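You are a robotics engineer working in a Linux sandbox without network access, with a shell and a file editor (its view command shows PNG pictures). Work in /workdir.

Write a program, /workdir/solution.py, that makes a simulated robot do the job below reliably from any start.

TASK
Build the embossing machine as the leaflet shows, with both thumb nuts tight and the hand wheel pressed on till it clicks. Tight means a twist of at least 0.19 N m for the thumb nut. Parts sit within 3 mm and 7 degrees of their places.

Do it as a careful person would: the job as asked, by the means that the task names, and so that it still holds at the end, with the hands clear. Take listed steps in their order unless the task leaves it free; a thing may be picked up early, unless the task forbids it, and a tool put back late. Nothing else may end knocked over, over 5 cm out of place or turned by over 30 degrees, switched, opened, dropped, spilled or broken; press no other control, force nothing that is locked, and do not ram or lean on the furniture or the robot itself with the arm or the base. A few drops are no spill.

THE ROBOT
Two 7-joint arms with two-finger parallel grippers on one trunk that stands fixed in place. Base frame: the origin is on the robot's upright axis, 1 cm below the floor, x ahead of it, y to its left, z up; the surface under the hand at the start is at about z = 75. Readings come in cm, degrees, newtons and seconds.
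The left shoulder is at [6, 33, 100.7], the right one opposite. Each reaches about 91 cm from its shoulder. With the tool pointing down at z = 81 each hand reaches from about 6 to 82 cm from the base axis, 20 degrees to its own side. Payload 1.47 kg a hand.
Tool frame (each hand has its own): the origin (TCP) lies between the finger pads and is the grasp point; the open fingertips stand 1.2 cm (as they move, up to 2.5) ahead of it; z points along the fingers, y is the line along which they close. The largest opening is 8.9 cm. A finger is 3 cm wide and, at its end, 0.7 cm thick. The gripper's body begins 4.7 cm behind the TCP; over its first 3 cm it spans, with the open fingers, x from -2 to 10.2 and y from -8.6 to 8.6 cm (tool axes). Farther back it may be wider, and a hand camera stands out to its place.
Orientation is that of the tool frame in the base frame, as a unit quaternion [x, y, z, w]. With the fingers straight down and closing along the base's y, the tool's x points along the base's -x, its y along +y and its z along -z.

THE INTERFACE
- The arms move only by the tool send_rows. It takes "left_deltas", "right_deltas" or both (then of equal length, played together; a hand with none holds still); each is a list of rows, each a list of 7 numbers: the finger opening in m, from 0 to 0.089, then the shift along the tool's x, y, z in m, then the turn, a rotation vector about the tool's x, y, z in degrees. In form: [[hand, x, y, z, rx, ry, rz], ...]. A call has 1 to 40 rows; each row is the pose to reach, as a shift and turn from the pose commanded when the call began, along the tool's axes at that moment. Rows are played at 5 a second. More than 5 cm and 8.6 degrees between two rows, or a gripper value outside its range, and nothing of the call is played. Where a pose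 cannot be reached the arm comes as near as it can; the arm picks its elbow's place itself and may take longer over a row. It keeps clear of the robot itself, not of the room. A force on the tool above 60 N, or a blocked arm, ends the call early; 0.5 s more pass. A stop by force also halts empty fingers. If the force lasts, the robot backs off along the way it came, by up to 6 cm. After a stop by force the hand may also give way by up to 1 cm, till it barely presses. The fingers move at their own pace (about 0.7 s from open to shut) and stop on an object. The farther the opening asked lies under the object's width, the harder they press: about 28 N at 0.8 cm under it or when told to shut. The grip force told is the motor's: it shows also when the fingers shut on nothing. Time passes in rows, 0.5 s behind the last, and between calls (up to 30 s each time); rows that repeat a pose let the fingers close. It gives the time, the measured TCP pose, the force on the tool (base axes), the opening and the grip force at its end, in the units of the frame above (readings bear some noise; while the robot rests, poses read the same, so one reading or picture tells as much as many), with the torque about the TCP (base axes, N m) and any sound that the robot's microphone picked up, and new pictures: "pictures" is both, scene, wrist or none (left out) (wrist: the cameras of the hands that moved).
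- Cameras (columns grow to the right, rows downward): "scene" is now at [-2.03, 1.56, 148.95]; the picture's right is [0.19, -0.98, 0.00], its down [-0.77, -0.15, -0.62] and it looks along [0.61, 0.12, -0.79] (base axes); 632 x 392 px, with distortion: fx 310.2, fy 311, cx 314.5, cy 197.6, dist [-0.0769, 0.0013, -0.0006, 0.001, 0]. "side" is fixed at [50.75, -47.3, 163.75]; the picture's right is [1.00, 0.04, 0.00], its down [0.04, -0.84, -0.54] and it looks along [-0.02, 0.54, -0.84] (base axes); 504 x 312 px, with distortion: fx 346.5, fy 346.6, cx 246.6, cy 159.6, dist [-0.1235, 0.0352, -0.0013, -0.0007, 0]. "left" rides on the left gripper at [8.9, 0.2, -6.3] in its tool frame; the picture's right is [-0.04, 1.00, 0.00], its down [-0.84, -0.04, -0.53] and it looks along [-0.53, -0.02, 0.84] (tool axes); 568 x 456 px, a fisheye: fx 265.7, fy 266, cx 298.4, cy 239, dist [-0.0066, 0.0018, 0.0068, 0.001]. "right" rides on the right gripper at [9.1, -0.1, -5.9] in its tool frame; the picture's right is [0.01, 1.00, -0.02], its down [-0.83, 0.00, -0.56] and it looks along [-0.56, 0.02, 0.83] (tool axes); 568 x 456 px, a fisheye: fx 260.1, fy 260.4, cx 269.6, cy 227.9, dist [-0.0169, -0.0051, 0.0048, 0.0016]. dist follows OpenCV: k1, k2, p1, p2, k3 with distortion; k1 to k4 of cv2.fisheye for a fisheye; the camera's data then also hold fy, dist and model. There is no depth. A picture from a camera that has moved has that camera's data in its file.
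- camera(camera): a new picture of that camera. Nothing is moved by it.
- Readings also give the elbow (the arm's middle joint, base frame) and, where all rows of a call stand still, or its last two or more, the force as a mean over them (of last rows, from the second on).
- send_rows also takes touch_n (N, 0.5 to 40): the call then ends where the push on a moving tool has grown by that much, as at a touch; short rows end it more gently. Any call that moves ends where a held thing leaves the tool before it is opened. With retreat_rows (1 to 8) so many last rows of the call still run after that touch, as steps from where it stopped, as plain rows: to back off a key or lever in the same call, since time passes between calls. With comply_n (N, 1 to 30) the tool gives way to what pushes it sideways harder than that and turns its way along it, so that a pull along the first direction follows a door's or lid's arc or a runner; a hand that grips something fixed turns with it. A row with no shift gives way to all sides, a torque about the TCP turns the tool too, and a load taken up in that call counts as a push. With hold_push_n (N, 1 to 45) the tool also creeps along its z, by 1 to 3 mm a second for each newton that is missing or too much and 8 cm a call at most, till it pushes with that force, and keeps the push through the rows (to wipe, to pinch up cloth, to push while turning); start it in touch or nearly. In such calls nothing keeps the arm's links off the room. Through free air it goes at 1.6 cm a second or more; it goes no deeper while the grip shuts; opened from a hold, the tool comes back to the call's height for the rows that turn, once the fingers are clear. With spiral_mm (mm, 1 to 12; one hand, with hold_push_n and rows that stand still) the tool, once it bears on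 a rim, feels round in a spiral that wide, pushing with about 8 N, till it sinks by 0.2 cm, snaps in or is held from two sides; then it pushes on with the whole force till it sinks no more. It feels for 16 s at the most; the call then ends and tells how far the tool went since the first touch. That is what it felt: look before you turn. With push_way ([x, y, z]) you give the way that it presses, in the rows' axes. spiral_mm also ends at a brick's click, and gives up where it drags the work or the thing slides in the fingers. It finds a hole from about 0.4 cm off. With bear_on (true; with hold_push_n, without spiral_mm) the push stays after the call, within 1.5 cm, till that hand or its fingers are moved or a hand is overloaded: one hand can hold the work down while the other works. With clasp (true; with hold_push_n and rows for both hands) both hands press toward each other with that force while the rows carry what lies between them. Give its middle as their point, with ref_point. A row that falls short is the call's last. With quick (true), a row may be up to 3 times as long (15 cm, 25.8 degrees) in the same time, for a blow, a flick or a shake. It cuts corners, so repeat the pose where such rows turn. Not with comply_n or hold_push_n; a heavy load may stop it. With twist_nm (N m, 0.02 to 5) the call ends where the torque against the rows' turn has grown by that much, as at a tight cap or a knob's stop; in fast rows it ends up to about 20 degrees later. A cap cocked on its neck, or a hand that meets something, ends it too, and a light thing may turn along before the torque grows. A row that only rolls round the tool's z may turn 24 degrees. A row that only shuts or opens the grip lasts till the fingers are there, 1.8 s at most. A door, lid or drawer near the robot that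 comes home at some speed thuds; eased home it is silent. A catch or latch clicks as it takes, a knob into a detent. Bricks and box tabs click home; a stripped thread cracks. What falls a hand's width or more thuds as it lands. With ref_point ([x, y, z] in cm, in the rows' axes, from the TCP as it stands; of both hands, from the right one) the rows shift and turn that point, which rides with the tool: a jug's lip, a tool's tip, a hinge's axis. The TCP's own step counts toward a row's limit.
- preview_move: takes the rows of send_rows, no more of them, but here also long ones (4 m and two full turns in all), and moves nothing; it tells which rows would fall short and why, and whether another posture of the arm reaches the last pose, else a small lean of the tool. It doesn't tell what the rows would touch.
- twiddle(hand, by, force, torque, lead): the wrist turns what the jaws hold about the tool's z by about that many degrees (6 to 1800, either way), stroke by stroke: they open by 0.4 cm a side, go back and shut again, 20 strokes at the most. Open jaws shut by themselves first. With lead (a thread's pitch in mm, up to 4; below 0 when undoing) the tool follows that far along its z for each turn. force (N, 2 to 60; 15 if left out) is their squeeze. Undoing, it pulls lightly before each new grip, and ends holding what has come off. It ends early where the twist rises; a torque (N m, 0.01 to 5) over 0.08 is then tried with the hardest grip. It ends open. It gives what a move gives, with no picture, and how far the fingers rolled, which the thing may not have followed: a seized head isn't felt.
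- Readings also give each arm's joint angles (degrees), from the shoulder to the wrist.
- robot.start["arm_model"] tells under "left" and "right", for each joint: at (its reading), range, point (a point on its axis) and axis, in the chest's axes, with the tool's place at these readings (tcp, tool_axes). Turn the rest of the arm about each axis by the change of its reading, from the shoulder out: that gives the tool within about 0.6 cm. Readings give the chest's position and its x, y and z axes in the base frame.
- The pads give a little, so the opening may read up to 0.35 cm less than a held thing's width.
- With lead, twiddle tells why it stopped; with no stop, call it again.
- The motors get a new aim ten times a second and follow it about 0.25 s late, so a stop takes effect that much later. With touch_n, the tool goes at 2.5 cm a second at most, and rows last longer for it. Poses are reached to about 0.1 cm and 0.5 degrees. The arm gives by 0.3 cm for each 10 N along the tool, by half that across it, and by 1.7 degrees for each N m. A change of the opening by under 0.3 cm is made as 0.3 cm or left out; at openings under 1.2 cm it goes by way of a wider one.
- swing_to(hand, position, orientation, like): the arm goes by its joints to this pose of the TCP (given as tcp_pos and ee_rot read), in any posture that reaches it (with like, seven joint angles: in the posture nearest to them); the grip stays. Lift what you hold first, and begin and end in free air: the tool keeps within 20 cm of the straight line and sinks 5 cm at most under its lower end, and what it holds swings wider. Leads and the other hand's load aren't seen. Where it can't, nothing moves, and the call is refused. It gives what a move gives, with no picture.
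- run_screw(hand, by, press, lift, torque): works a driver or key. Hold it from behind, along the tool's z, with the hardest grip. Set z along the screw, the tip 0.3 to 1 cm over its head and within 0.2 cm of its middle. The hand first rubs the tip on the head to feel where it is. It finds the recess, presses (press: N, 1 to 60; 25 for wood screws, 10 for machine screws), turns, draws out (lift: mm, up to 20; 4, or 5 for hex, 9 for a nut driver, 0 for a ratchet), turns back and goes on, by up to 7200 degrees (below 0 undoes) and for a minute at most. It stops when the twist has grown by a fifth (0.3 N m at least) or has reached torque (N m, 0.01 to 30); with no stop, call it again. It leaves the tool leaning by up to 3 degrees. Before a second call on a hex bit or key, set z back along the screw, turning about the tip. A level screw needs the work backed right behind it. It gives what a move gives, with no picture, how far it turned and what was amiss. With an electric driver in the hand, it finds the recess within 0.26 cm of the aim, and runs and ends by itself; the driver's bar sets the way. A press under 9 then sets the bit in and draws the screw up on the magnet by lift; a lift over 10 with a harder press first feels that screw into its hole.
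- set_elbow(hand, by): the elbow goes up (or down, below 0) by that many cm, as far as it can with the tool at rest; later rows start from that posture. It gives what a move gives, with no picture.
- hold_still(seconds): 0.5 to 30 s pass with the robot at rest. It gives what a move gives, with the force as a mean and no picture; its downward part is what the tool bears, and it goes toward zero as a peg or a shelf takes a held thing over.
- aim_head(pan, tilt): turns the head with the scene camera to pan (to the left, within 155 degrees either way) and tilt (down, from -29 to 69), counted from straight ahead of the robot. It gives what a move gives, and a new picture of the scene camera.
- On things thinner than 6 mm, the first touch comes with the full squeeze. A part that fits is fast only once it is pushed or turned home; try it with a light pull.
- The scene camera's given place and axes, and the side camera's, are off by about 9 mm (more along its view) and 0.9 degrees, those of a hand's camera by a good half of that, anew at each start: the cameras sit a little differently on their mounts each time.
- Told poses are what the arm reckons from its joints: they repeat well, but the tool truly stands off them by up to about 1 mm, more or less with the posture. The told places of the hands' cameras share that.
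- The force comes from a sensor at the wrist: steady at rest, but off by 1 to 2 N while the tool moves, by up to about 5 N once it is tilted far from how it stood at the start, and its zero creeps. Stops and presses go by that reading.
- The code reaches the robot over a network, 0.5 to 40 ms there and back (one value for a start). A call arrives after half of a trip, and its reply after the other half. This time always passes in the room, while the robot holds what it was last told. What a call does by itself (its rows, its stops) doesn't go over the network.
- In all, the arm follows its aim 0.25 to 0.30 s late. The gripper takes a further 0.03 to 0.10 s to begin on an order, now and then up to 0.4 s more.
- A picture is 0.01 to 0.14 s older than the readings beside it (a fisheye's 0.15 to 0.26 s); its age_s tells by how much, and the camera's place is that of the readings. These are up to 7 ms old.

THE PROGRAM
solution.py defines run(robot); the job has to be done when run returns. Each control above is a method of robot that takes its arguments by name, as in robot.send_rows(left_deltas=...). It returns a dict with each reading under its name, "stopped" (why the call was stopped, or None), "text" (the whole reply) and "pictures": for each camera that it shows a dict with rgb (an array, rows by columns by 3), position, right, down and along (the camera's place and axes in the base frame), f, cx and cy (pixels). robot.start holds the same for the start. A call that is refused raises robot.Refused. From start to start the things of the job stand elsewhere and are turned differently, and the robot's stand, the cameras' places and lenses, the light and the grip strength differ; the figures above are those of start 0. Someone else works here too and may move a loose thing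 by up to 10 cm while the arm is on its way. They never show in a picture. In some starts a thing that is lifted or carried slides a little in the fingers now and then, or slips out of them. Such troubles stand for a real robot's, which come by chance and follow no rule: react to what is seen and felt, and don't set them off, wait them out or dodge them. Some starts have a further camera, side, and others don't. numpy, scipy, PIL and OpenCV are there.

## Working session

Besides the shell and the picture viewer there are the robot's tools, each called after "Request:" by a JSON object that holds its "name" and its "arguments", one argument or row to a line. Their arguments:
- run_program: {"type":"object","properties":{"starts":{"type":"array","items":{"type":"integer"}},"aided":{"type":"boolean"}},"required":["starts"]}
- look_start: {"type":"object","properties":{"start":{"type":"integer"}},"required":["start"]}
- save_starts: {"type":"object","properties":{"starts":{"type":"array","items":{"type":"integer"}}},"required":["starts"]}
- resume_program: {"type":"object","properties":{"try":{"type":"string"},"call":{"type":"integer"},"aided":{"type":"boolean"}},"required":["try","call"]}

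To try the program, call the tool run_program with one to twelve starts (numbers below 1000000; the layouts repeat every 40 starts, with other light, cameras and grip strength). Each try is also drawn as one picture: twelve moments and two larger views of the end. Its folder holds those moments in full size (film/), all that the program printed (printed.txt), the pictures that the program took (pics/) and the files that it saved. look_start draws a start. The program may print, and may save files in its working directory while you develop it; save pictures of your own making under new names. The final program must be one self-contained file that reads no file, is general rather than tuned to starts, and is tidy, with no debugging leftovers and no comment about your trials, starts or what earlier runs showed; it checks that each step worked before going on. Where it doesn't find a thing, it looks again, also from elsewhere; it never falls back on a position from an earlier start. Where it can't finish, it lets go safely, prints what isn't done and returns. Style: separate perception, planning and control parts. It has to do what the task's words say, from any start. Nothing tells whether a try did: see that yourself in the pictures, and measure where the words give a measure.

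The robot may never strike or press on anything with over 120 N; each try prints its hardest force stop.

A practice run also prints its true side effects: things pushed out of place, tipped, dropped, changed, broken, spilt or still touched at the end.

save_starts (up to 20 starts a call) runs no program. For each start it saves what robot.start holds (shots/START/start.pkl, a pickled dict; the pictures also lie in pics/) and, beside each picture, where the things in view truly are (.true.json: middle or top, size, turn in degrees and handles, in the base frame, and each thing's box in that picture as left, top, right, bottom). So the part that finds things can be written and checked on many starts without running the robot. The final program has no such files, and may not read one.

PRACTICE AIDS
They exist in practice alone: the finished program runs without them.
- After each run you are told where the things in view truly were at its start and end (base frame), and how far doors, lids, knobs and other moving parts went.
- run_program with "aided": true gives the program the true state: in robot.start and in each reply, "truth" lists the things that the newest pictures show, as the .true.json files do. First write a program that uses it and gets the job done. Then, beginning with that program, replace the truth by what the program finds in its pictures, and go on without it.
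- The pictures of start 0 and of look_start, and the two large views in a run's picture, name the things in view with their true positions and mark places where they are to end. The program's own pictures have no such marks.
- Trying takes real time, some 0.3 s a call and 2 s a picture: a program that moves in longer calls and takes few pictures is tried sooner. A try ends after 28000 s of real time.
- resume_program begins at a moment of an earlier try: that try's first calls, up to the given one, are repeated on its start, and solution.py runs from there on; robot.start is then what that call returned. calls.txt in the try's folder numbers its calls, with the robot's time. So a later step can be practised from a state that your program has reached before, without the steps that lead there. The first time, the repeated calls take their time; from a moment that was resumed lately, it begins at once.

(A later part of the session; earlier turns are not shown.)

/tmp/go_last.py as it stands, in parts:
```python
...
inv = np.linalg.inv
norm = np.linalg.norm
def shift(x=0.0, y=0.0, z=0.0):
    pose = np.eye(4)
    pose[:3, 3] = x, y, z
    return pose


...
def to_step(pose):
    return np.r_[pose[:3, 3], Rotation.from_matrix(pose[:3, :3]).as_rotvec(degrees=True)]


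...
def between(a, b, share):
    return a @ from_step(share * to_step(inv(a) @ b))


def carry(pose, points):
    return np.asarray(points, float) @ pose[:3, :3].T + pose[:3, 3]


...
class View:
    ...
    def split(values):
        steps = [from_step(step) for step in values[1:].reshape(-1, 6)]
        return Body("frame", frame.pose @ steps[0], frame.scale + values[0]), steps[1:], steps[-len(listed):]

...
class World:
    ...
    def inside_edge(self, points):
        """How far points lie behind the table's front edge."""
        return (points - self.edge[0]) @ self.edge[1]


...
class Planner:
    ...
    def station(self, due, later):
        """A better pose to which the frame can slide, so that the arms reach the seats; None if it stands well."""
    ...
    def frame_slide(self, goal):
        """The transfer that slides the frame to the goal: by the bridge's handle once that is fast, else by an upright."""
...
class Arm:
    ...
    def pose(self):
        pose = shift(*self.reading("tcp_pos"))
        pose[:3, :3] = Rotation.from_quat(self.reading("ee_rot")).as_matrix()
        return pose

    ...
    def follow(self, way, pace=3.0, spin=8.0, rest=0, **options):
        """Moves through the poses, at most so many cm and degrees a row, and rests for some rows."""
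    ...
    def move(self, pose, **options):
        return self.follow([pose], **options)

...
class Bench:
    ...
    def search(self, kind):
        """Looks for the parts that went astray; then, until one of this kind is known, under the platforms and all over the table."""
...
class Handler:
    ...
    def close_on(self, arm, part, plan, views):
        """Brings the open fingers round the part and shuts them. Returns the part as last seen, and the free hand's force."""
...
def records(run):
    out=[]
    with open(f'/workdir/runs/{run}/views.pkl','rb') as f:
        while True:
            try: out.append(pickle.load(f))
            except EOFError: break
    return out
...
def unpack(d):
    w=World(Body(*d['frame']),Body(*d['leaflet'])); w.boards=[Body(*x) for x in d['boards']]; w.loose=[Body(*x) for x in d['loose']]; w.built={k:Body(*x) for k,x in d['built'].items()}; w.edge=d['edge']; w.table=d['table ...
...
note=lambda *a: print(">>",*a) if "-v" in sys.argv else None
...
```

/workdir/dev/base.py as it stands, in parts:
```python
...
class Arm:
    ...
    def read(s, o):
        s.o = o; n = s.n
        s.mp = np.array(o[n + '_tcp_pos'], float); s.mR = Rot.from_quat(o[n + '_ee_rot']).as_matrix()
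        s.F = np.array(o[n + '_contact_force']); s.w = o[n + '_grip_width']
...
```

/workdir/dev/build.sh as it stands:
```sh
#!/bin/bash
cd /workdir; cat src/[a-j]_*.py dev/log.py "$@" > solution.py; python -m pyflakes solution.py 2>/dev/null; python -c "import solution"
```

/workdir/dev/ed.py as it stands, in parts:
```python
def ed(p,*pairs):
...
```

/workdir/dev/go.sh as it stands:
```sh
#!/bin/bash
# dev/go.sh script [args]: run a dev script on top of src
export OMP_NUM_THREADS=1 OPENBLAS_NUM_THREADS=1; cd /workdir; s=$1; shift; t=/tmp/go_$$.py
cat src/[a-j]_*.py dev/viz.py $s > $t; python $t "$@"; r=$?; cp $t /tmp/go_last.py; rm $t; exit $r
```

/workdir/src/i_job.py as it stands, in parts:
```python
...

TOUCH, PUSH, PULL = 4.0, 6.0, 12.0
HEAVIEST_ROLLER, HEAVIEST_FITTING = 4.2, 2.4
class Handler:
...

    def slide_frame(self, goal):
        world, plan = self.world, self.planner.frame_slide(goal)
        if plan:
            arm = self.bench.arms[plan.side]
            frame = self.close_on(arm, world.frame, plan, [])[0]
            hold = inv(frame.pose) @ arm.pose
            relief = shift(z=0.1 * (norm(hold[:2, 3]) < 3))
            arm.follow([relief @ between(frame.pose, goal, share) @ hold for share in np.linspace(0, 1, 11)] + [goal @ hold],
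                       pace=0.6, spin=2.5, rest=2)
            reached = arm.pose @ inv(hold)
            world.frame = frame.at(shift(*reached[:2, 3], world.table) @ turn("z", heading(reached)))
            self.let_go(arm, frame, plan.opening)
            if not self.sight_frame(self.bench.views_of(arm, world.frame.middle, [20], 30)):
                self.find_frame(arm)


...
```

View /workdir/dev/m.png

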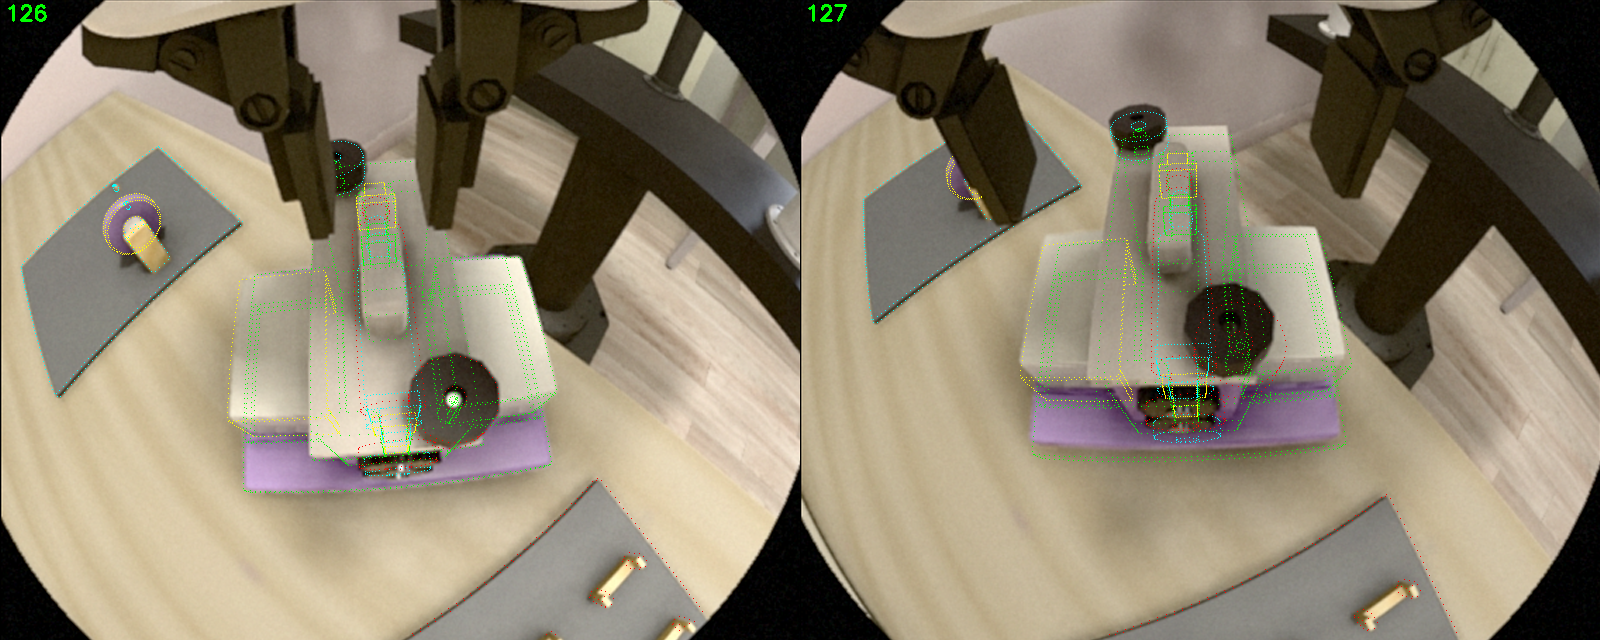

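```bash
cd /workdir && cat > /tmp/sl.py <<'E'
import re,glob
for f in sorted(glob.glob('runs/04[0-9]_*/log.txt')):
    L=[l for l in open(f) if l.startswith('#')]
    for i in range(1,len(L)-2):
        g=lambda l,k:eval(re.search(k+r'=(\[[^]]*\])',l).group(1))
        w=lambda l:list(map(float,re.search(r'w=([-\d.]+)/([-\d.]+)',l).groups()))
        try:
            if 'n=2 {}' in L[i-1] and 'n=2 {}' in L[i+1] and re.search(r'send_rows \w+ +n=\d\d \{\}',L[i]) and w(L[i])[1]>10 and w(L[i+1])[1]<5:
                a,b=g(L[i-1],'p'),g(L[i],'p')
                print(f[5:17],L[i].split()[0],'w',w(L[i])[0],'d',[round(y-x,1) for x,y in zip(a,b)],'F',[round(x) for x in g(L[i],'F')],'M',g(L[i],'M'))
        except Exception as e: pass
E
python /tmp/sl.py | awk '$4>1.0 && $4<2'; echo; python /tmp/sl.py | awk '!($4>1.0 && $4<2)' | tail -25
```

```text
040_start119 #806 w 1.4 d [-1.1, -0.1, 0.0] F [0, 0, 1] M [0.0, 0.13, 0.48]
040_start119 #849 w 1.4 d [1.9, 0.1, 0.0] F [-1, 0, 0] M [-0.11, 0.18, -0.53]
040_start41/ #842 w 1.36 d [-1.0, 3.9, 0.1] F [0, -5, 0] M [-0.14, 0.23, 0.62]
040_start41/ #912 w 1.33 d [3.0, 1.8, 0.1] F [0, -11, 0] M [-0.08, 0.28, 0.06]
040_start50/ #656 w 1.48 d [-0.2, 5.8, 0.1] F [-2, -10, 0] M [-0.26, -0.01, 0.06]
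040_start50/ #753 w 1.48 d [0.4, -0.0, 0.0] F [-12, 2, 3] M [-0.13, -0.07, 0.01]
040_start50/ #833 w 1.48 d [0.4, 0.0, -0.0] F [-8, -1, 1] M [-0.64, -0.07, -0.26]
040_start51/ #598 w 1.47 d [2.0, 2.9, 0.0] F [0, 0, 0] M [-0.01, 0.0, 0.4]
040_start51/ #670 w 1.47 d [2.0, 0.9, 0.0] F [-3, 1, 0] M [-0.03, 0.04, -0.36]
040_start54/ #56 w 1.25 d [-10.6, -6.1, -0.3] F [6, 5, 0] M [0.0, -0.15, 0.74]
040_start54/ #865 w 1.36 d [1.7, 0.6, -0.0] F [-12, -4, 5] M [0.02, 0.25, 0.17]
040_start55/ #783 w 1.35 d [1.1, -0.2, 0.6] F [-28, -11, 17] M [0.1, 1.03, 0.38]
040_start55/ #863 w 1.35 d [1.1, -0.2, 0.6] F [-28, -12, 17] M [0.13, 0.89, 0.37]
041_start43/ #564 w 1.52 d [-0.8, 0.1, 0.0] F [4, 1, 1] M [0.14, 0.03, -0.02]
041_start43/ #686 w 1.52 d [0.8, -0.0, -0.0] F [-5, 0, 1] M [0.1, 0.07, 0.05]
041_start44/ #713 w 1.44 d [-6.7, -0.2, 0.0] F [4, -2, 0] M [0.13, 0.1, 0.01]
041_start47/ #779 w 1.33 d [2.1, -0.2, 0.0] F [-4, 0, 3] M [-0.02, 0.26, -0.06]
041_start94/ #58 w 1.43 d [-9.7, -5.7, -0.2] F [3, 7, 0] M [0.02, 0.01, 0.46]
041_start94/ #952 w 1.37 d [0.5, 0.7, 0.4] F [-10, -14, 8] M [-0.39, 0.32, 0.09]
041_start94/ #1011 w 1.37 d [0.1, 0.3, 0.1] F [-20, -7, 8] M [-0.04, 0.24, 0.02]
044_start63/ #787 w 1.51 d [3.8, 5.7, 0.0] F [-4, -1, 0] M [0.01, 0.01, 0.01]
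044_start64/ #737 w 1.44 d [0.0, -0.1, 0.0] F [-1, 0, 0] M [-0.13, 0.0, -0.16]
044_start65/ #56 w 1.33 d [-8.3, 4.5, 0.0] F [6, -1, 0] M [-0.05, -0.06, 0.54]
044_start65/ #496 w 1.6 d [-2.0, 1.9, 0.1] F [3, -5, 0] M [0.1, 0.11, 0.84]
044_start65/ #801 w 1.52 d [1.6, -0.1, -0.0] F [-9, -1, 4] M [0.28, 0.29, 0.03]
044_start72/ #769 w 1.53 d [-0.7, -0.2, 0.0] F [6, -1, 0] M [0.21, 0.24, 0.05]
048_start74/ #787 w 1.36 d [0.0, 3.0, -0.0] F [-1, -2, 0] M [-0.31, 0.03, -0.09]
048_start75/ #797 w 1.47 d [0.6, 1.2, 0.0] F [-6, -9, 0] M [0.17, -0.13, 0.01]
048_start75/ #858 w 1.47 d [0.4, -0.1, 0.0] F [-15, 2, 5] M [0.17, 0.2, -0.04]
048_start81/ #763 w 1.32 d [1.7, 1.7, 0.0] F [-4, -4, 1] M [0.12, 0.24, 0.1]
048_start83/ #678 w 1.51 d [-1.8, 0.2, 0.0] F [5, 1, 0] M [-0.01, 0.09, -0.02]
048_start83/ #758 w 1.51 d [0.6, -0.1, 0.0] F [-7, 1, 2] M [0.11, 0.25, 0.06]
048_start85/ #1135 w 1.32 d [-1.1, 3.8, 0.0] F [-1, -3, 0] M [0.0, -0.04, 0.03]
049_start86/ #713 w 1.35 d [-9.0, 0.4, 0.0] F [3, 2, 0] M [-0.18, -0.37, 0.23]
049_start88/ #693 w 1.4 d [-0.2, -0.2, 0.0] F [-3, 0, 0] M [0.05, 0.0, 0.57]
049_start88/ #765 w 1.35 d [0.4, -0.1, 0.0] F [-13, 2, 4] M [0.08, 0.02, 0.04]
049_start89/ #871 w 1.47 d [0.8, 0.0, 0.0] F [-4, 0, 1] M [-0.02, 0.07, -0.03]
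049_start90/ #890 w 1.52 d [1.3, -0.1, 0.7] F [-33, -13, 17] M [-0.75, 1.17, -0.51]
049_start91/ #673 w 1.48 d [2.0, 5.0, 0.1] F [-1, -1, 2] M [0.07, 0.09, 0.27]
049_start91/ #749 w 1.48 d [2.0, 0.0, 0.0] F [-1, 2, 0] M [0.0, 0.0, -0.3]
049_start93/ #863 w 1.44 d [-0.2, -1.8, 0.0] F [-1, 4, 1] M [-0.01, -0.08, 0.05]
049_start93/ #1186 w 1.44 d [1.9, -2.8, 0.0] F [-3, 4, 1] M [-0.06, 0.06, -0.01]
049_start95/ #764 w 1.33 d [1.5, -1.4, 0.0] F [-9, 5, 2] M [-0.16, 0.08, -0.25]
049_start95/ #822 w 1.33 d [0.5, 0.1, 0.0] F [-11, -2, 4] M [-0.44, 0.12, -0.18]

044_start64/ #58 w 0.83 d [-8.5, 6.2, -0.2] F [0, -1, -1] M [0.01, -0.05, -0.05]
044_start67/ #59 w 0.8 d [-5.6, -1.4, -0.1] F [5, 5, 0] M [0.07, -0.12, 0.4]
044_start68/ #62 w 0.75 d [-10.7, -0.8, -0.2] F [1, 2, 0] M [0.07, -0.2, 0.11]
044_start69/ #58 w 0.76 d [-7.8, -1.7, -0.0] F [3, 2, 0] M [0.04, -0.15, 0.27]
044_start70/ #56 w 0.91 d [1.3, -0.9, -0.2] F [-6, -2, 2] M [-0.05, 0.04, -0.52]
044_start71/ #58 w 0.75 d [-3.9, -2.9, -0.2] F [3, 2, 0] M [0.02, -0.04, -0.22]
044_start72/ #57 w 0.88 d [-9.8, -0.7, -0.2] F [3, 2, 0] M [0.05, -0.05, 0.26]
044_start73/ #59 w 0.84 d [-0.7, 2.2, -0.0] F [0, -9, 2] M [-0.11, -0.06, -0.32]
048_start74/ #60 w 0.76 d [-13.4, -4.2, -0.1] F [0, 0, 0] M [0.03, 0.06, -0.04]
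048_start75/ #57 w 0.96 d [-7.5, -3.4, 0.1] F [9, 4, 0] M [0.03, -0.08, 0.57]
048_start75/ #716 w 2.8 d [1.9, -0.0, 0.1] F [-4, 1, 2] M [0.09, 0.05, 1.12]
048_start76/ #60 w 0.89 d [-7.4, -4.2, -0.2] F [7, 4, 0] M [0.05, -0.27, -0.54]
048_start77/ #55 w 0.8 d [-3.8, -0.2, -0.1] F [4, -1, 1] M [-0.1, -0.07, -0.27]
048_start80/ #58 w 0.79 d [-13.1, -6.0, -0.3] F [2, 1, 0] M [-0.03, -0.09, 0.09]
048_start81/ #87 w 0.76 d [-7.1, -5.1, -0.3] F [1, 1, 0] M [0.06, -0.13, -0.01]
048_start83/ #58 w 0.88 d [-15.1, -3.0, -0.3] F [5, 1, 0] M [0.09, -0.05, -0.27]
048_start85/ #58 w 0.76 d [-5.8, -6.5, -0.3] F [0, 2, 0] M [-0.11, 0.02, 0.1]
049_start125 #59 w 0.76 d [-3.2, -6.5, -0.3] F [2, 5, 0] M [0.16, -0.17, 0.36]
049_start87/ #60 w 0.76 d [-2.0, -2.0, 0.0] F [1, 1, 1] M [-0.01, -0.01, 0.02]
049_start88/ #58 w 0.76 d [-6.4, -0.4, -0.2] F [4, 2, 0] M [0.09, -0.16, 0.34]
049_start89/ #62 w 0.84 d [-9.6, -0.6, -0.2] F [0, 1, 0] M [0.01, 0.01, -0.06]
049_start91/ #63 w 0.86 d [-8.6, -5.2, -0.2] F [0, 0, -1] M [-0.04, -0.14, -0.07]
049_start93/ #60 w 0.81 d [-10.4, 6.1, -0.4] F [1, -1, 0] M [-0.02, -0.03, 0.05]
049_start95/ #60 w 0.78 d [-4.5, 10.9, -0.2] F [2, -4, 0] M [-0.13, -0.1, 0.28]
049_start96/ #56 w 0.79 d [-0.9, -0.8, -0.0] F [3, 3, 0] M [0.11, 0.01, -0.07]
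```

```bash
cd /workdir && cat > /tmp/e.py <<'E'
from ed import ed
ed('i_job.py','''            relief = shift(z=0.1 * (norm(hold[:2, 3]) < 3))
''','''            # Pushed by its handle, the machine tips and jams unless the hand takes most of its weight.
            relief = shift(z=0.35 * (norm(hold[:2, 3]) < 3))
            arm.move(relief @ arm.pose, rest=4); note('relief', arm.force)
''','''pace=0.6, spin=2.5, rest=2)''','''pace=0.5, spin=2.5, touch_n=DRAG, rest=2)''','TOUCH, PUSH, PULL = 4.0, 6.0, 12.0','TOUCH, PUSH, PULL, DRAG = 4.0, 6.0, 12.0, 22.0')
E
PYTHONPATH=dev python /tmp/e.py; cat dev/resume.sh; cat /tmp/rest.py; ls runs/049_start90 | tail -30 | tr '\n' ' '; dev/resume.sh 049_start90 881 /tmp/rest.py
```

```text
#!/bin/bash
# dev/resume.sh run call script : build a solution.py that restores the state and runs script's go(builder, *extra)
cd /workdir; python - "$1" "$2" > /tmp/restore.py <<'P'
import sys,base64,zlib
d=base64.b64encode(zlib.compress(open(f'runs/{sys.argv[1]}/state_{sys.argv[2]}.pkl','rb').read()))
print(f'''
def run(robot):
    import base64, zlib
    d = _pk.loads(zlib.decompress(base64.b64decode({d!r}))); _N[0] = {sys.argv[2]} + 1
    robot.start.update(robot.hold_still(seconds=0.5)); robot.start['arm_model'] = d['model']
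    bench = Bench(robot); w = bench.world = World(Body(*d['frame']), Body(*d['leaflet']))
    w.boards = [Body(*x) for x in d['boards']]; w.loose = [Body(*x) for x in d['loose']]; w.built = {{k: Body(*x) for k, x in d['built'].items()}}; w.edge = d['edge']; w.table = d['table']
    for s, a in d['arms'].items():
        bench.arms[s].__dict__.update(a); bench.arms[s].load = a['load'] and Body(*a['load'])
    bench.parked = {{bench.arms[s] for s in d['parked']}}
    B = Builder(bench); B.taken_from = w.frame.middle; B.open_seats = [s for s in B.open_seats if s.name not in w.built or s.name == d['name']]
    go(B, *d['extra'])
''')
P
dev/build.sh /tmp/restore.py $3
def go(B, *extra):
    B.build()
    print('open', [s.name for s in B.open_seats])
pics printed.txt solution.py state_120.pkl state_126.pkl state_152.pkl state_158.pkl state_183.pkl state_189.pkl state_246.pkl state_252.pkl state_303.pkl state_309.pkl state_330.pkl state_336.pkl state_363.pkl state_514.pkl state_54.pkl state_585.pkl state_607.pkl state_741.pkl state_846.pkl state_852.pkl state_87.pkl state_875.pkl state_881.pkl state_918.pkl state_94.pkl state_945.pkl views.pkl 
```

Request:
{"name": "resume_program", "arguments": {
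  "try": "049_start90",
  "call": 881,
  "aided": true
}}

```text
start 90: the program ran to its end; ended at 1905 s after 88 calls; force stops 0; side effects: none; picture: runs/050_start90/film.png
truly, at the start (base frame, cm): long roller middle [60.3, 34.3, 77.0], turned 179.0 degrees; short roller middle [67.2, 35.0, 77.0], turned 179.0 degrees; top bridge middle [75.3, 36.3, 76.9], turned -96.0 degrees; bearing block middle [68.3, -8.1, 75.8], turned 141.0 degrees; bearing block middle [67.3, -17.9, 75.8], turned -64.0 degrees; bearing block middle [69.6, -22.1, 75.8], turned -150.0 degrees; bearing block middle [68.2, -26.6, 75.8], turned 130.0 degrees; feed platform middle [79.8, -9.4, 76.9], turned -70.0 degrees; feed platform middle [84.0, -21.0, 76.9], turned 42.0 degrees; thumb nut middle [74.3, -23.0, 75.6], turned -140.0 degrees; thumb nut middle [79.7, -17.2, 75.6], turned -120.0 degrees; hand wheel middle [72.9, -12.0, 78.2], turned 99.0 degrees; embosser frame middle [72.5, 10.4, 80.4], turned -78.0 degrees; roller board middle [68.1, 34.7, 75.3], turned -91.0 degrees
truly, at the end (base frame, cm): long roller middle [62.1, 9.6, 79.0], turned 150.0 degrees; short roller middle [62.4, 10.2, 82.1], turned 151.0 degrees; top bridge middle [62.3, 10.0, 86.2], turned -119.0 degrees; bearing block middle [64.9, 14.7, 83.7], turned 60.0 degrees; bearing block middle [59.6, 5.4, 80.6], turned -120.0 degrees; feed platform middle [57.3, 12.8, 78.2], turned -119.0 degrees; feed platform middle [67.2, 7.2, 78.2], turned -119.0 degrees; thumb nut middle [63.5, 15.9, 86.3], turned 178.0 degrees; thumb nut middle [61.0, 4.1, 86.3], turned -115.0 degrees; hand wheel middle [57.7, 2.0, 79.0], turned -29.0 degrees; embosser frame middle [62.3, 10.0, 80.4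], turned -119.0 degrees; roller board middle [68.2, 34.7, 75.3], turned -91.0 degrees; fittings board middle [77.5, -17.2, 76.9], turned -81.0 degrees; embosser leaflet middle [101.1, 25.6, 87.4], turned -61.0 degrees
open []
```

```bash
cd /workdir && grep -B2 -A4 ">> relief" runs/050_start90/log.txt | cut -c1-220
```

```text
#891 t=1755.0 send_rows left n=2 {} p=[62.19, 10.71, 88.41] F=[2.46, -1.55, 0.07] M=[0.0, -0.21, 0.03] w=1.48/27.9 q=[13, 30, 11, 90, -6, 60, 82] 
#892 t=1756.6 send_rows left n=5 {} p=[62.19, 10.71, 88.41] F=[7.0, -3.84, -2.7] M=[0.22, -0.11, -0.02] w=1.48/28.0 q=[13, 30, 11, 90, -6, 60, 82] 
>> relief [ 7.   -3.84 -2.7 ]
#893 t=1758.8 send_rows left n=14 {'touch_n': 22.0} p=[62.49, 10.09, 88.45] F=[0.5, -7.4, -2.2] M=[0.63, -0.27, 0.38] w=1.52/27.7 q=[14, 32, 11, 86, -5, 63, 86] ["stopped in row 9 (left hand): the force on the tool chang
#894 t=1760.8 send_rows left n=2 {} p=[62.46, 10.03, 88.4] F=[0.66, -0.6, 0.67] M=[0.1, 0.08, 0.01] w=2.74/0.1 q=[14, 32, 10, 87, -5, 62, 86] 
#895 t=1762.6 send_rows left n=6 {} p=[62.77, 10.68, 92.07] F=[0.4, -0.2, 0.5] M=[0.1, 0.01, 0.0] w=2.74/0.1 q=[13, 31, 11, 83, -4, 68, 85] 
#896 t=1764.0 send_rows left n=4 {} p=[62.64, 11.51, 91.28] F=[0.63, -0.51, 0.66] M=[0.17, 0.05, 0.01] w=8.88/0.2 q=[14, 29, 9, 87, -5, 64, 91] 
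--
#962 t=1895.7 send_rows left n=2 {} p=[62.41, 10.01, 88.44] F=[1.66, -1.02, 0.88] M=[0.15, 0.27, -0.06] w=1.48/28.1 q=[23, 31, 0, 88, 0, 60, 83] 
#963 t=1897.2 send_rows left n=5 {} p=[62.41, 10.01, 88.44] F=[6.22, -2.24, -4.31] M=[0.23, -0.04, -0.01] w=1.48/27.9 q=[23, 31, 0, 88, 0, 60, 83] 
>> relief [ 6.22 -2.24 -4.31]
#964 t=1899.3 send_rows left n=14 {'touch_n': 22.0} p=[62.44, 10.15, 88.41] F=[-5.5, 0.1, 0.7] M=[0.24, -0.14, 0.09] w=1.52/28.2 q=[22, 32, 0, 86, 0, 63, 82] ["stopped in row 8 (left hand): the force on the tool changed 
#965 t=1900.9 send_rows left n=2 {} p=[62.43, 10.15, 88.41] F=[0.03, -0.29, 0.95] M=[0.12, -0.03, 0.01] w=2.74/0.0 q=[22, 32, 0, 86, 0, 63, 82] 
#966 t=1902.8 send_rows left n=7 {} p=[62.84, 10.18, 92.1] F=[-0.1, -0.5, 0.7] M=[0.13, -0.05, 0.0] w=2.74/0.0 q=[22, 31, 0, 81, 1, 69, 82] 
#967 t=1904.2 send_rows left n=4 {} p=[62.59, 11.74, 91.25] F=[0.41, -0.04, 0.68] M=[0.09, 0.02, 0.0] w=8.88/0.0 q=[22, 29, -2, 87, 1, 64, 88] 
```

```bash
cd /workdir && cat > /tmp/w.py <<'E'
def go(B, *extra):
    w=B.world; goal=B.planner.station([], []); print(to_step(inv(w.frame.pose)@goal), goal[:3,3]-w.frame.pose[:3,3], w.inside_edge(carry(w.frame.placement,w.frame.shape.solids[0])).min(), w.scale)
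    plan=B.planner.frame_slide(goal); arm=B.bench.arms[plan.side]
    B.close_on(arm,w.frame,plan,[])
    for k in range(7):
        arm.move(shift(z=.2)@arm.pose,rest=4); print(k,arm.pose[:3,3].round(2),arm.force)
    for k in range(7):
        arm.move(shift(z=-.2)@arm.pose,rest=4); print(k,arm.pose[:3,3].round(2),arm.force)
E
dev/resume.sh 049_start90 881 /tmp/w.py; grep -h ">> weight" runs/049_start90/log.txt | tr '\n' ' '
```

```text
>> weight long roller 2.11 >> weight block 0.52 >> weight block 0.27 >> weight short roller 2.51 >> weight block 0.18 >> weight block 0.34 >> weight block 0.45 >> weight block 0.41 >> weight bridge 0.85 >> weight nut 0.19 >> weight platform 0.63 >> weight nut 0.16 >> weight nut 0.23 >> weight platform 0.49 >> weight platform 0.7 >> weight platform 0.49 >> weight platform 0.23 >> weight platform 0.69 >> weight wheel 0.39 
```

Request:
{"name": "resume_program", "arguments": {
  "try": "049_start90",
  "call": 881,
  "aided": true
}}

```text
start 90: the program ran to its end; ended at 1777 s after 24 calls; force stops 0; side effects: emb bridge is still touched; picture: runs/051_start90/film.png
truly, at the start (base frame, cm): long roller middle [60.3, 34.3, 77.0], turned 179.0 degrees; short roller middle [67.2, 35.0, 77.0], turned 179.0 degrees; top bridge middle [75.3, 36.3, 76.9], turned -96.0 degrees; bearing block middle [68.3, -8.1, 75.8], turned 141.0 degrees; bearing block middle [67.3, -17.9, 75.8], turned -64.0 degrees; bearing block middle [69.6, -22.1, 75.8], turned -150.0 degrees; bearing block middle [68.2, -26.6, 75.8], turned 130.0 degrees; feed platform middle [79.8, -9.4, 76.9], turned -70.0 degrees; feed platform middle [84.0, -21.0, 76.9], turned 42.0 degrees; thumb nut middle [74.3, -23.0, 75.6], turned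 -140.0 degrees; thumb nut middle [79.7, -17.2, 75.6], turned -120.0 degrees; hand wheel middle [72.9, -12.0, 78.2], turned 99.0 degrees; embosser frame middle [72.5, 10.4, 80.4], turned -78.0 degrees; roller board middle [68.1, 34.7, 75.3], turned -91.0 degrees
truly, at the end (base frame, cm): long roller middle [61.6, 10.2, 79.0], turned 147.0 degrees; short roller middle [61.9, 10.9, 82.1], turned 147.0 degrees; top bridge middle [61.9, 10.6, 86.2], turned -123.0 degrees; feed platform middle [57.0, 13.8, 78.2], turned -122.0 degrees; feed platform middle [66.6, 7.6, 78.2], turned -123.0 degrees; thumb nut middle [63.5, 16.5, 86.3], turned 175.0 degrees; thumb nut middle [60.2, 4.9, 86.3], turned -118.0 degrees; hand wheel middle [72.9, -12.0, 78.2], turned 99.0 degrees; embosser frame middle [61.9, 10.7, 80.4], turned -123.0 degrees; roller board middle [68.2, 34.7, 75.3], turned -91.0 degrees; fittings board middle [77.5, -17.2, 76.9], turned -81.0 degrees; embosser leaflet middle [101.1, 25.6, 87.4], turned -61.0 degrees
[-2.16  3.37  0.    0.    0.   -0.  ] [4. 0. 0.] -1.8019883778536403 1.063283581930457
0 [62.09 10.59 88.36] [ 5.   -2.39 -1.35]
1 [62.09 10.59 88.36] [ 6.7  -3.12 -4.3 ]
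2 [62.09 10.59 88.36] [ 8.25 -3.8  -7.26]
3 [62.06 10.6  88.38] [ 8.84 -4.03 -9.84]
4 [61.97 10.62 88.43] [  7.74  -4.35 -11.9 ]
5 [61.89 10.65 88.4 ] [  6.25  -4.28 -13.72]
6 [61.76 10.73 88.4 ] [  6.13  -2.81 -15.88]
0 [61.78 10.75 88.38] [  5.04  -3.   -13.44]
1 [61.8  10.74 88.38] [  0.13   0.27 -15.1 ]
2 [61.84 10.69 88.38] [ -1.93   1.74 -13.78]
3 [61.86 10.67 88.38] [ -3.33   1.73 -10.84]
4 [61.87 10.64 88.39] [-4.65  2.19 -7.96]
5 [61.87 10.64 88.39] [-4.05  2.69 -5.31]
6 [61.87 10.64 88.39] [-5.59  3.41  0.75]
```

```bash
cd /workdir && cat runs/051_start90/printed.txt
```

```text
[-2.16  3.37  0.    0.    0.   -0.  ] [4. 0. 0.] -1.8019883778536403 1.063283581930457
0 [62.09 10.59 88.36] [ 5.   -2.39 -1.35]
1 [62.09 10.59 88.36] [ 6.7  -3.12 -4.3 ]
2 [62.09 10.59 88.36] [ 8.25 -3.8  -7.26]
3 [62.06 10.6  88.38] [ 8.84 -4.03 -9.84]
4 [61.97 10.62 88.43] [  7.74  -4.35 -11.9 ]
5 [61.89 10.65 88.4 ] [  6.25  -4.28 -13.72]
6 [61.76 10.73 88.4 ] [  6.13  -2.81 -15.88]
0 [61.78 10.75 88.38] [  5.04  -3.   -13.44]
1 [61.8  10.74 88.38] [  0.13   0.27 -15.1 ]
2 [61.84 10.69 88.38] [ -1.93   1.74 -13.78]
3 [61.86 10.67 88.38] [ -3.33   1.73 -10.84]
4 [61.87 10.64 88.39] [-4.65  2.19 -7.96]
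5 [61.87 10.64 88.39] [-4.05  2.69 -5.31]
6 [61.87 10.64 88.39] [-5.59  3.41  0.75]
```

```bash
cd /workdir && python /tmp/sl.py | awk '$4>1.0 && $4<2' > /tmp/sl.txt; cat > dev/sl2.py <<'E'
import re
for l in open('/tmp/sl.txt'):
    run=l.split()[0].strip('/'); n=int(l.split()[1][1:])
    if n<100: continue
    v=[int(m.group(2)) for m in re.finditer(r'#(\d+) .*view (\d+)',open(f'runs/{run}/log.txt').read()) if int(m.group(1))<n][-1]
    R=records(run); ms=[]
    for k in (v,min(v+2,len(R)-1)):
        w=unpack(R[k]['state']); ms.append(np.sort(w.inside_edge(carry(w.frame.placement,w.frame.shape.solids[0])))[[0,2]].round(1))
    print(l.split(' M ')[0],*ms)
E
dev/go.sh dev/sl2.py
```

```text
040_start119 #806 w 1.4 d [-1.1, -0.1, 0.0] F [0, 0, 1] [0.5 7.8] [0.7 6.7]
040_start119 #849 w 1.4 d [1.9, 0.1, 0.0] F [-1, 0, 0] [0.7 6.6] [1.2 8.5]
040_start41/ #842 w 1.36 d [-1.0, 3.9, 0.1] F [0, -5, 0] [1.  1.1] [-1.6  7.2]
040_start41/ #912 w 1.33 d [3.0, 1.8, 0.1] F [0, -11, 0] [-1.3  7.5] [1.1 9.2]
040_start50/ #656 w 1.48 d [-0.2, 5.8, 0.1] F [-2, -10, 0] [-0.5 -0.3] [0.8 0.8]
040_start50/ #753 w 1.48 d [0.4, -0.0, 0.0] F [-12, 2, 3] [0.6 0.7] [1.1 1.1]
040_start50/ #833 w 1.48 d [0.4, 0.0, -0.0] F [-8, -1, 1] [1.  1.1] [1.5 1.5]
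040_start51/ #598 w 1.47 d [2.0, 2.9, 0.0] F [0, 0, 0] [-0.8  0.2] [-0.9 10. ]
040_start51/ #670 w 1.47 d [2.0, 0.9, 0.0] F [-3, 1, 0] [-0.9 10.1] [1.8 5.7]
040_start54/ #865 w 1.36 d [1.7, 0.6, -0.0] F [-12, -4, 5] [-0.   3.5] [1.7 5.1]
040_start55/ #783 w 1.35 d [1.1, -0.2, 0.6] F [-28, -11, 17] [-0.4 -0.3] [-0.4 -0. ]
040_start55/ #863 w 1.35 d [1.1, -0.2, 0.6] F [-28, -12, 17] [-0.4 -0. ] [0.2 0.7]
041_start43/ #564 w 1.52 d [-0.8, 0.1, 0.0] F [4, 1, 1] [1.9 7.2] [1.1 6.3]
041_start43/ #686 w 1.52 d [0.8, -0.0, -0.0] F [-5, 0, 1] [1.1 6.4] [1.9 7.3]
041_start44/ #713 w 1.44 d [-6.7, -0.2, 0.0] F [4, -2, 0] [11.7 13.9] [4.9 7.3]
041_start47/ #779 w 1.33 d [2.1, -0.2, 0.0] F [-4, 0, 3] [0.3 2.5] [2.1 4.4]
041_start94/ #952 w 1.37 d [0.5, 0.7, 0.4] F [-10, -14, 8] [ 0.4 11. ] [ 0.3 11. ]
041_start94/ #1011 w 1.37 d [0.1, 0.3, 0.1] F [-20, -7, 8] [ 0.4 10.9] [ 0.3 10.7]
044_start63/ #787 w 1.51 d [3.8, 5.7, 0.0] F [-4, -1, 0] [-0.7 -0.6] [2.1 2.2]
044_start64/ #737 w 1.44 d [0.0, -0.1, 0.0] F [-1, 0, 0] [ 2.8 10.5] [3.2 8.8]
044_start65/ #496 w 1.6 d [-2.0, 1.9, 0.1] F [3, -5, 0] [-0.2  7.1] [0.4 0.9]
044_start65/ #801 w 1.52 d [1.6, -0.1, -0.0] F [-9, -1, 4] [0.4 1. ] [1.8 2.5]
044_start72/ #769 w 1.53 d [-0.7, -0.2, 0.0] F [6, -1, 0] [ 4.4 15.9] [ 3.7 15. ]
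048_start74/ #787 w 1.36 d [0.0, 3.0, -0.0] F [-1, -2, 0] [2.3 8.9] [2.1 8.5]
048_start75/ #797 w 1.47 d [0.6, 1.2, 0.0] F [-6, -9, 0] [ 0.2 11.5] [ 1.  12.3]
048_start75/ #858 w 1.47 d [0.4, -0.1, 0.0] F [-15, 2, 5] [ 0.9 12.2] [ 1.1 12.4]
048_start81/ #763 w 1.32 d [1.7, 1.7, 0.0] F [-4, -4, 1] [-0.2 -0.1] [1.7 1.7]
048_start83/ #678 w 1.51 d [-1.8, 0.2, 0.0] F [5, 1, 0] [2.6 6.9] [0.8 5.2]
048_start83/ #758 w 1.51 d [0.6, -0.1, 0.0] F [-7, 1, 2] [0.9 5.2] [1.5 5.9]
048_start85/ #1135 w 1.32 d [-1.1, 3.8, 0.0] F [-1, -3, 0] [ 1.4 11.2] [ 1.5 11.2]
049_start86/ #713 w 1.35 d [-9.0, 0.4, 0.0] F [3, 2, 0] [14.1 19.6] [6.  9.3]
049_start88/ #693 w 1.4 d [-0.2, -0.2, 0.0] F [-3, 0, 0] [1.6 5.8] [ 0.9 11.6]
049_start88/ #765 w 1.35 d [0.4, -0.1, 0.0] F [-13, 2, 4] [ 0.8 11.5] [ 1.2 11.9]
049_start89/ #871 w 1.47 d [0.8, 0.0, 0.0] F [-4, 0, 1] [1.  1.4] [1.6 2.2]
049_start90/ #890 w 1.52 d [1.3, -0.1, 0.7] F [-33, -13, 17] [-1.8  9.2] [-1.8  7.8]
049_start91/ #673 w 1.48 d [2.0, 5.0, 0.1] F [-1, -1, 2] [-1.  -0.3] [-1.3 10. ]
049_start91/ #749 w 1.48 d [2.0, 0.0, 0.0] F [-1, 2, 0] [-1.3 10. ] [1.7 5.1]
049_start93/ #863 w 1.44 d [-0.2, -1.8, 0.0] F [-1, 4, 1] [ 3.9 10.5] [ 4.1 10.7]
049_start93/ #1186 w 1.44 d [1.9, -2.8, 0.0] F [-3, 4, 1] [ 5.  10.4] [ 7.2 12.7]
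049_start95/ #764 w 1.33 d [1.5, -1.4, 0.0] F [-9, 5, 2] [-0.9 -0.6] [0.8 1.2]
049_start95/ #822 w 1.33 d [0.5, 0.1, 0.0] F [-11, -2, 4] [0.9 1.2] [1.2 1.6]
```

```bash
cd /workdir && cat > /tmp/e.py <<'E'
from ed import ed
ed('i_job.py',('''    def slide_frame''','''            reached = arm.pose'''),'''    def relieve(self, arm, idle):
        """Pulls up until the hand bears a good part of the machine's weight. Returns by how much the arm has given."""
        strain = 0.0
        while strain < 0.9 and (idle - arm.force)[2] < RELIEF:
            arm.move(shift(z=0.2) @ arm.pose, rest=3)
            strain += 0.2
        note('relief', strain, arm.force)
        return strain

    def slide_frame(self, goal):
        world, plan = self.world, self.planner.frame_slide(goal)
        if plan:
            arm = self.bench.arms[plan.side]
            frame, idle = self.close_on(arm, world.frame, plan, [])
            hold = inv(frame.pose) @ arm.pose
            # Pushed by its handle with all its weight on the table, the machine would tip and jam.
            strain = self.relieve(arm, idle) if norm(hold[:2, 3]) < 3 else 0.0
            way = [between(frame.pose, goal, share) @ hold for share in np.linspace(0, 1, 11)]
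            arm.follow(way + [way[-1], shift(z=-strain) @ way[-1]], pace=0.5, spin=2.5, touch_n=DRAG, rest=2)
''','TOUCH, PUSH, PULL, DRAG = 4.0, 6.0, 12.0, 22.0','TOUCH, PUSH, RELIEF, PULL, DRAG = 4.0, 6.0, 8.0, 12.0, 28.0')
E
PYTHONPATH=dev python /tmp/e.py; dev/resume.sh 049_start90 881 /tmp/rest.py
```

```text
(no output)
```

Request:
{"name": "resume_program", "arguments": {
  "try": "049_start90",
  "call": 881,
  "aided": true
}}

```text
start 90: the program ran to its end; ended at 1909 s after 90 calls; force stops 0; side effects: none; picture: runs/052_start90/film.png
truly, at the start (base frame, cm): long roller middle [60.3, 34.3, 77.0], turned 179.0 degrees; short roller middle [67.2, 35.0, 77.0], turned 179.0 degrees; top bridge middle [75.3, 36.3, 76.9], turned -96.0 degrees; bearing block middle [68.3, -8.1, 75.8], turned 141.0 degrees; bearing block middle [67.3, -17.9, 75.8], turned -64.0 degrees; bearing block middle [69.6, -22.1, 75.8], turned -150.0 degrees; bearing block middle [68.2, -26.6, 75.8], turned 130.0 degrees; feed platform middle [79.8, -9.4, 76.9], turned -70.0 degrees; feed platform middle [84.0, -21.0, 76.9], turned 42.0 degrees; thumb nut middle [74.3, -23.0, 75.6], turned -140.0 degrees; thumb nut middle [79.7, -17.2, 75.6], turned -120.0 degrees; hand wheel middle [72.9, -12.0, 78.2], turned 99.0 degrees; embosser frame middle [72.5, 10.4, 80.4], turned -78.0 degrees; roller board middle [68.1, 34.7, 75.3], turned -91.0 degrees
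truly, at the end (base frame, cm): long roller middle [63.6, 10.2, 79.0], turned 151.0 degrees; short roller middle [63.9, 10.9, 82.1], turned 152.0 degrees; top bridge middle [63.9, 10.6, 86.2], turned -118.0 degrees; feed platform middle [58.7, 13.4, 78.2], turned -118.0 degrees; feed platform middle [68.8, 7.9, 78.2], turned -118.0 degrees; thumb nut middle [64.9, 16.5, 86.3], turned 180.0 degrees; thumb nut middle [62.7, 4.7, 86.3], turned -114.0 degrees; hand wheel middle [59.4, 2.6, 79.0], turned 151.0 degrees; embosser frame middle [63.8, 10.6, 80.4], turned -118.0 degrees; roller board middle [68.2, 34.7, 75.3], turned -91.0 degrees; fittings board middle [77.5, -17.2, 76.9], turned -81.0 degrees; embosser leaflet middle [101.1, 25.6, 87.4], turned -61.0 degrees
open []
```

```bash
cd /workdir && grep -B2 -A4 ">> relief" runs/052_start90/log.txt | cut -c1-220; grep -B12 -m1 "TROUBLE" runs/049_start90/log.txt | cut -c1-200
```

```text
#893 t=1757.5 send_rows left n=4 {} p=[62.16, 10.66, 88.32] F=[7.27, -3.91, -5.64] M=[0.17, -0.35, -0.01] w=1.48/28.1 q=[13, 31, 11, 90, -7, 60, 83] 
#894 t=1758.8 send_rows left n=4 {} p=[62.16, 10.66, 88.32] F=[8.84, -4.58, -8.55] M=[0.17, -0.37, 0.01] w=1.48/28.4 q=[13, 31, 11, 90, -7, 60, 83] 
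>> relief 0.6000000000000001 [ 8.84 -4.58 -8.55]
#895 t=1761.5 send_rows left n=16 {'touch_n': 28.0} p=[62.77, 10.11, 88.48] F=[-3.9, -5.1, -2.2] M=[0.52, -0.34, -0.01] w=1.52/27.3 q=[14, 34, 10, 84, -4, 64, 87] ["stopped in row 11 (left hand): the force on the tool ch
#896 t=1763.2 send_rows left n=2 {} p=[62.77, 10.11, 88.51] F=[0.07, -1.56, -0.18] M=[0.16, 0.08, 0.01] w=2.74/0.0 q=[14, 33, 10, 85, -4, 64, 87] 
#897 t=1765.1 send_rows left n=7 {} p=[63.25, 10.6, 92.26] F=[0.8, -0.3, 0.1] M=[0.11, 0.07, 0.0] w=2.74/0.1 q=[13, 33, 10, 80, -3, 70, 86] 
#898 t=1766.5 send_rows left n=4 {} p=[62.69, 11.47, 91.34] F=[0.7, -0.21, 0.41] M=[0.13, 0.04, 0.01] w=8.88/0.1 q=[14, 29, 9, 86, -5, 65, 91] 
--
#964 t=1899.0 send_rows left n=4 {} p=[62.55, 9.85, 88.4] F=[2.48, -1.73, -6.09] M=[0.14, -0.37, 0.01] w=1.48/28.1 q=[23, 32, -1, 88, 0, 61, 85] 
#965 t=1900.3 send_rows left n=4 {} p=[62.56, 9.86, 88.4] F=[3.01, -2.14, -11.02] M=[0.22, -0.08, -0.05] w=1.48/28.1 q=[23, 32, -1, 88, 0, 61, 85] 
>> relief 0.6000000000000001 [  3.01  -2.14 -11.02]
#966 t=1903.0 send_rows left n=16 {'touch_n': 28.0} p=[64.01, 10.78, 88.47] F=[5.8, 3.9, -15.4] M=[0.18, -0.65, 0.18] w=1.52/27.8 q=[21, 35, -1, 82, 1, 65, 82] ["stopped in row 11 (left hand): the force on the tool chang
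#967 t=1905.0 send_rows left n=2 {} p=[64.02, 10.77, 88.5] F=[-0.31, -0.14, -0.05] M=[0.12, -0.04, 0.0] w=2.74/0.0 q=[21, 35, -1, 82, 1, 65, 82] 
#968 t=1906.8 send_rows left n=6 {} p=[63.83, 10.25, 92.57] F=[0.5, -0.5, 0.7] M=[0.15, 0.02, 0.0] w=2.74/0.2 q=[21, 34, 0, 76, 2, 72, 81] 
#969 t=1908.2 send_rows left n=4 {} p=[64.06, 12.25, 91.3] F=[0.66, -0.33, 0.42] M=[0.13, 0.06, 0.0] w=8.88/0.0 q=[22, 31, -2, 83, 1, 66, 88] 
#576 t=1153.8 send_rows left n=22 {} p=[64.58, -5.48, 85.02] F=[0.18, -0.51, -0.03] M=[0.08, 0.0, 0.0] w=8.88/0.0 q=[27, 58, 14, 49, -12, 74, -25] 
#577 t=1154.8 hold_still right n=0 {'seconds': 0.5} p=[32.13, -42.07, 112.07] F=[0.24, -0.79, -0.47] M=[0.1, 0.06, 0.0] w=3.55/0.0 q=[0, -39, -12, 124, -7, 94, -111] 
#578 t=None camera left n=0 {'camera': 'left'} view 89 ['taken']
>> sight nut 0.66 [-0.08  0.1  -0.09 -0.   -0.    0.  ] true-est [-0.   -0.05  0.04] yaw -29.0 tilt 0
#579 t=1157.9 send_rows left n=10 {} p=[63.98, -4.56, 80.48] F=[0.36, -0.22, -0.1] M=[0.06, 0.02, 0.0] w=4.0/0.1 q=[23, 57, 18, 59, -16, 66, -50] 
#580 t=1159.0 swing_to left n=0 {} p=[64.06, -4.58, 80.51] F=[0.0, -0.5, 0.2] M=[0.1, 0.0, 0.0] w=4.0/0.0 q=[32, 56, 1, 59, -1, 65, -57] 
#581 t=1160.0 hold_still right n=0 {'seconds': 0.5} p=[32.12, -42.07, 112.07] F=[0.25, -0.68, -0.44] M=[0.11, 0.05, 0.0] w=3.55/0.1 q=[0, -39, -12, 124, -7, 94, -111] 
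#582 t=None camera left n=0 {'camera': 'left'} view 90 ['taken']
>> sight nut 0.63 [ 0.    0.02 -0.01 -0.   -0.    0.  ] true-est [-0.01 -0.03  0.05] yaw -29.0 tilt 0
#583 t=1163.2 send_rows left n=12 {'touch_n': 4.0} p=[64.04, -4.56, 77.28] F=[-0.01, -0.34, 0.11] M=[0.11, -0.01, 0.01] w=4.0/0.0 q=[32, 59, 1, 60, -2, 62, -57] 
#584 t=1164.6 send_rows left n=4 {'touch_n': 4.0} p=[64.11, -4.61, 77.29] F=[-0.26, 0.17, 3.67] M=[0.11, -0.01, 0.0] w=4.0/0.0 q=[32, 59, 1, 60, -1, 61, -56] ["stopped in row 4 (left hand): the force 
#585 t=1166.0 send_rows left n=4 {} p=[64.09, -4.59, 80.77] F=[-0.1, 0.0, 0.1] M=[0.04, -0.03, 0.0] w=4.0/0.1 q=[32, 56, 2, 59, -2, 65, -56] 
>> TROUBLE the fingers met something on their way to the nut
```

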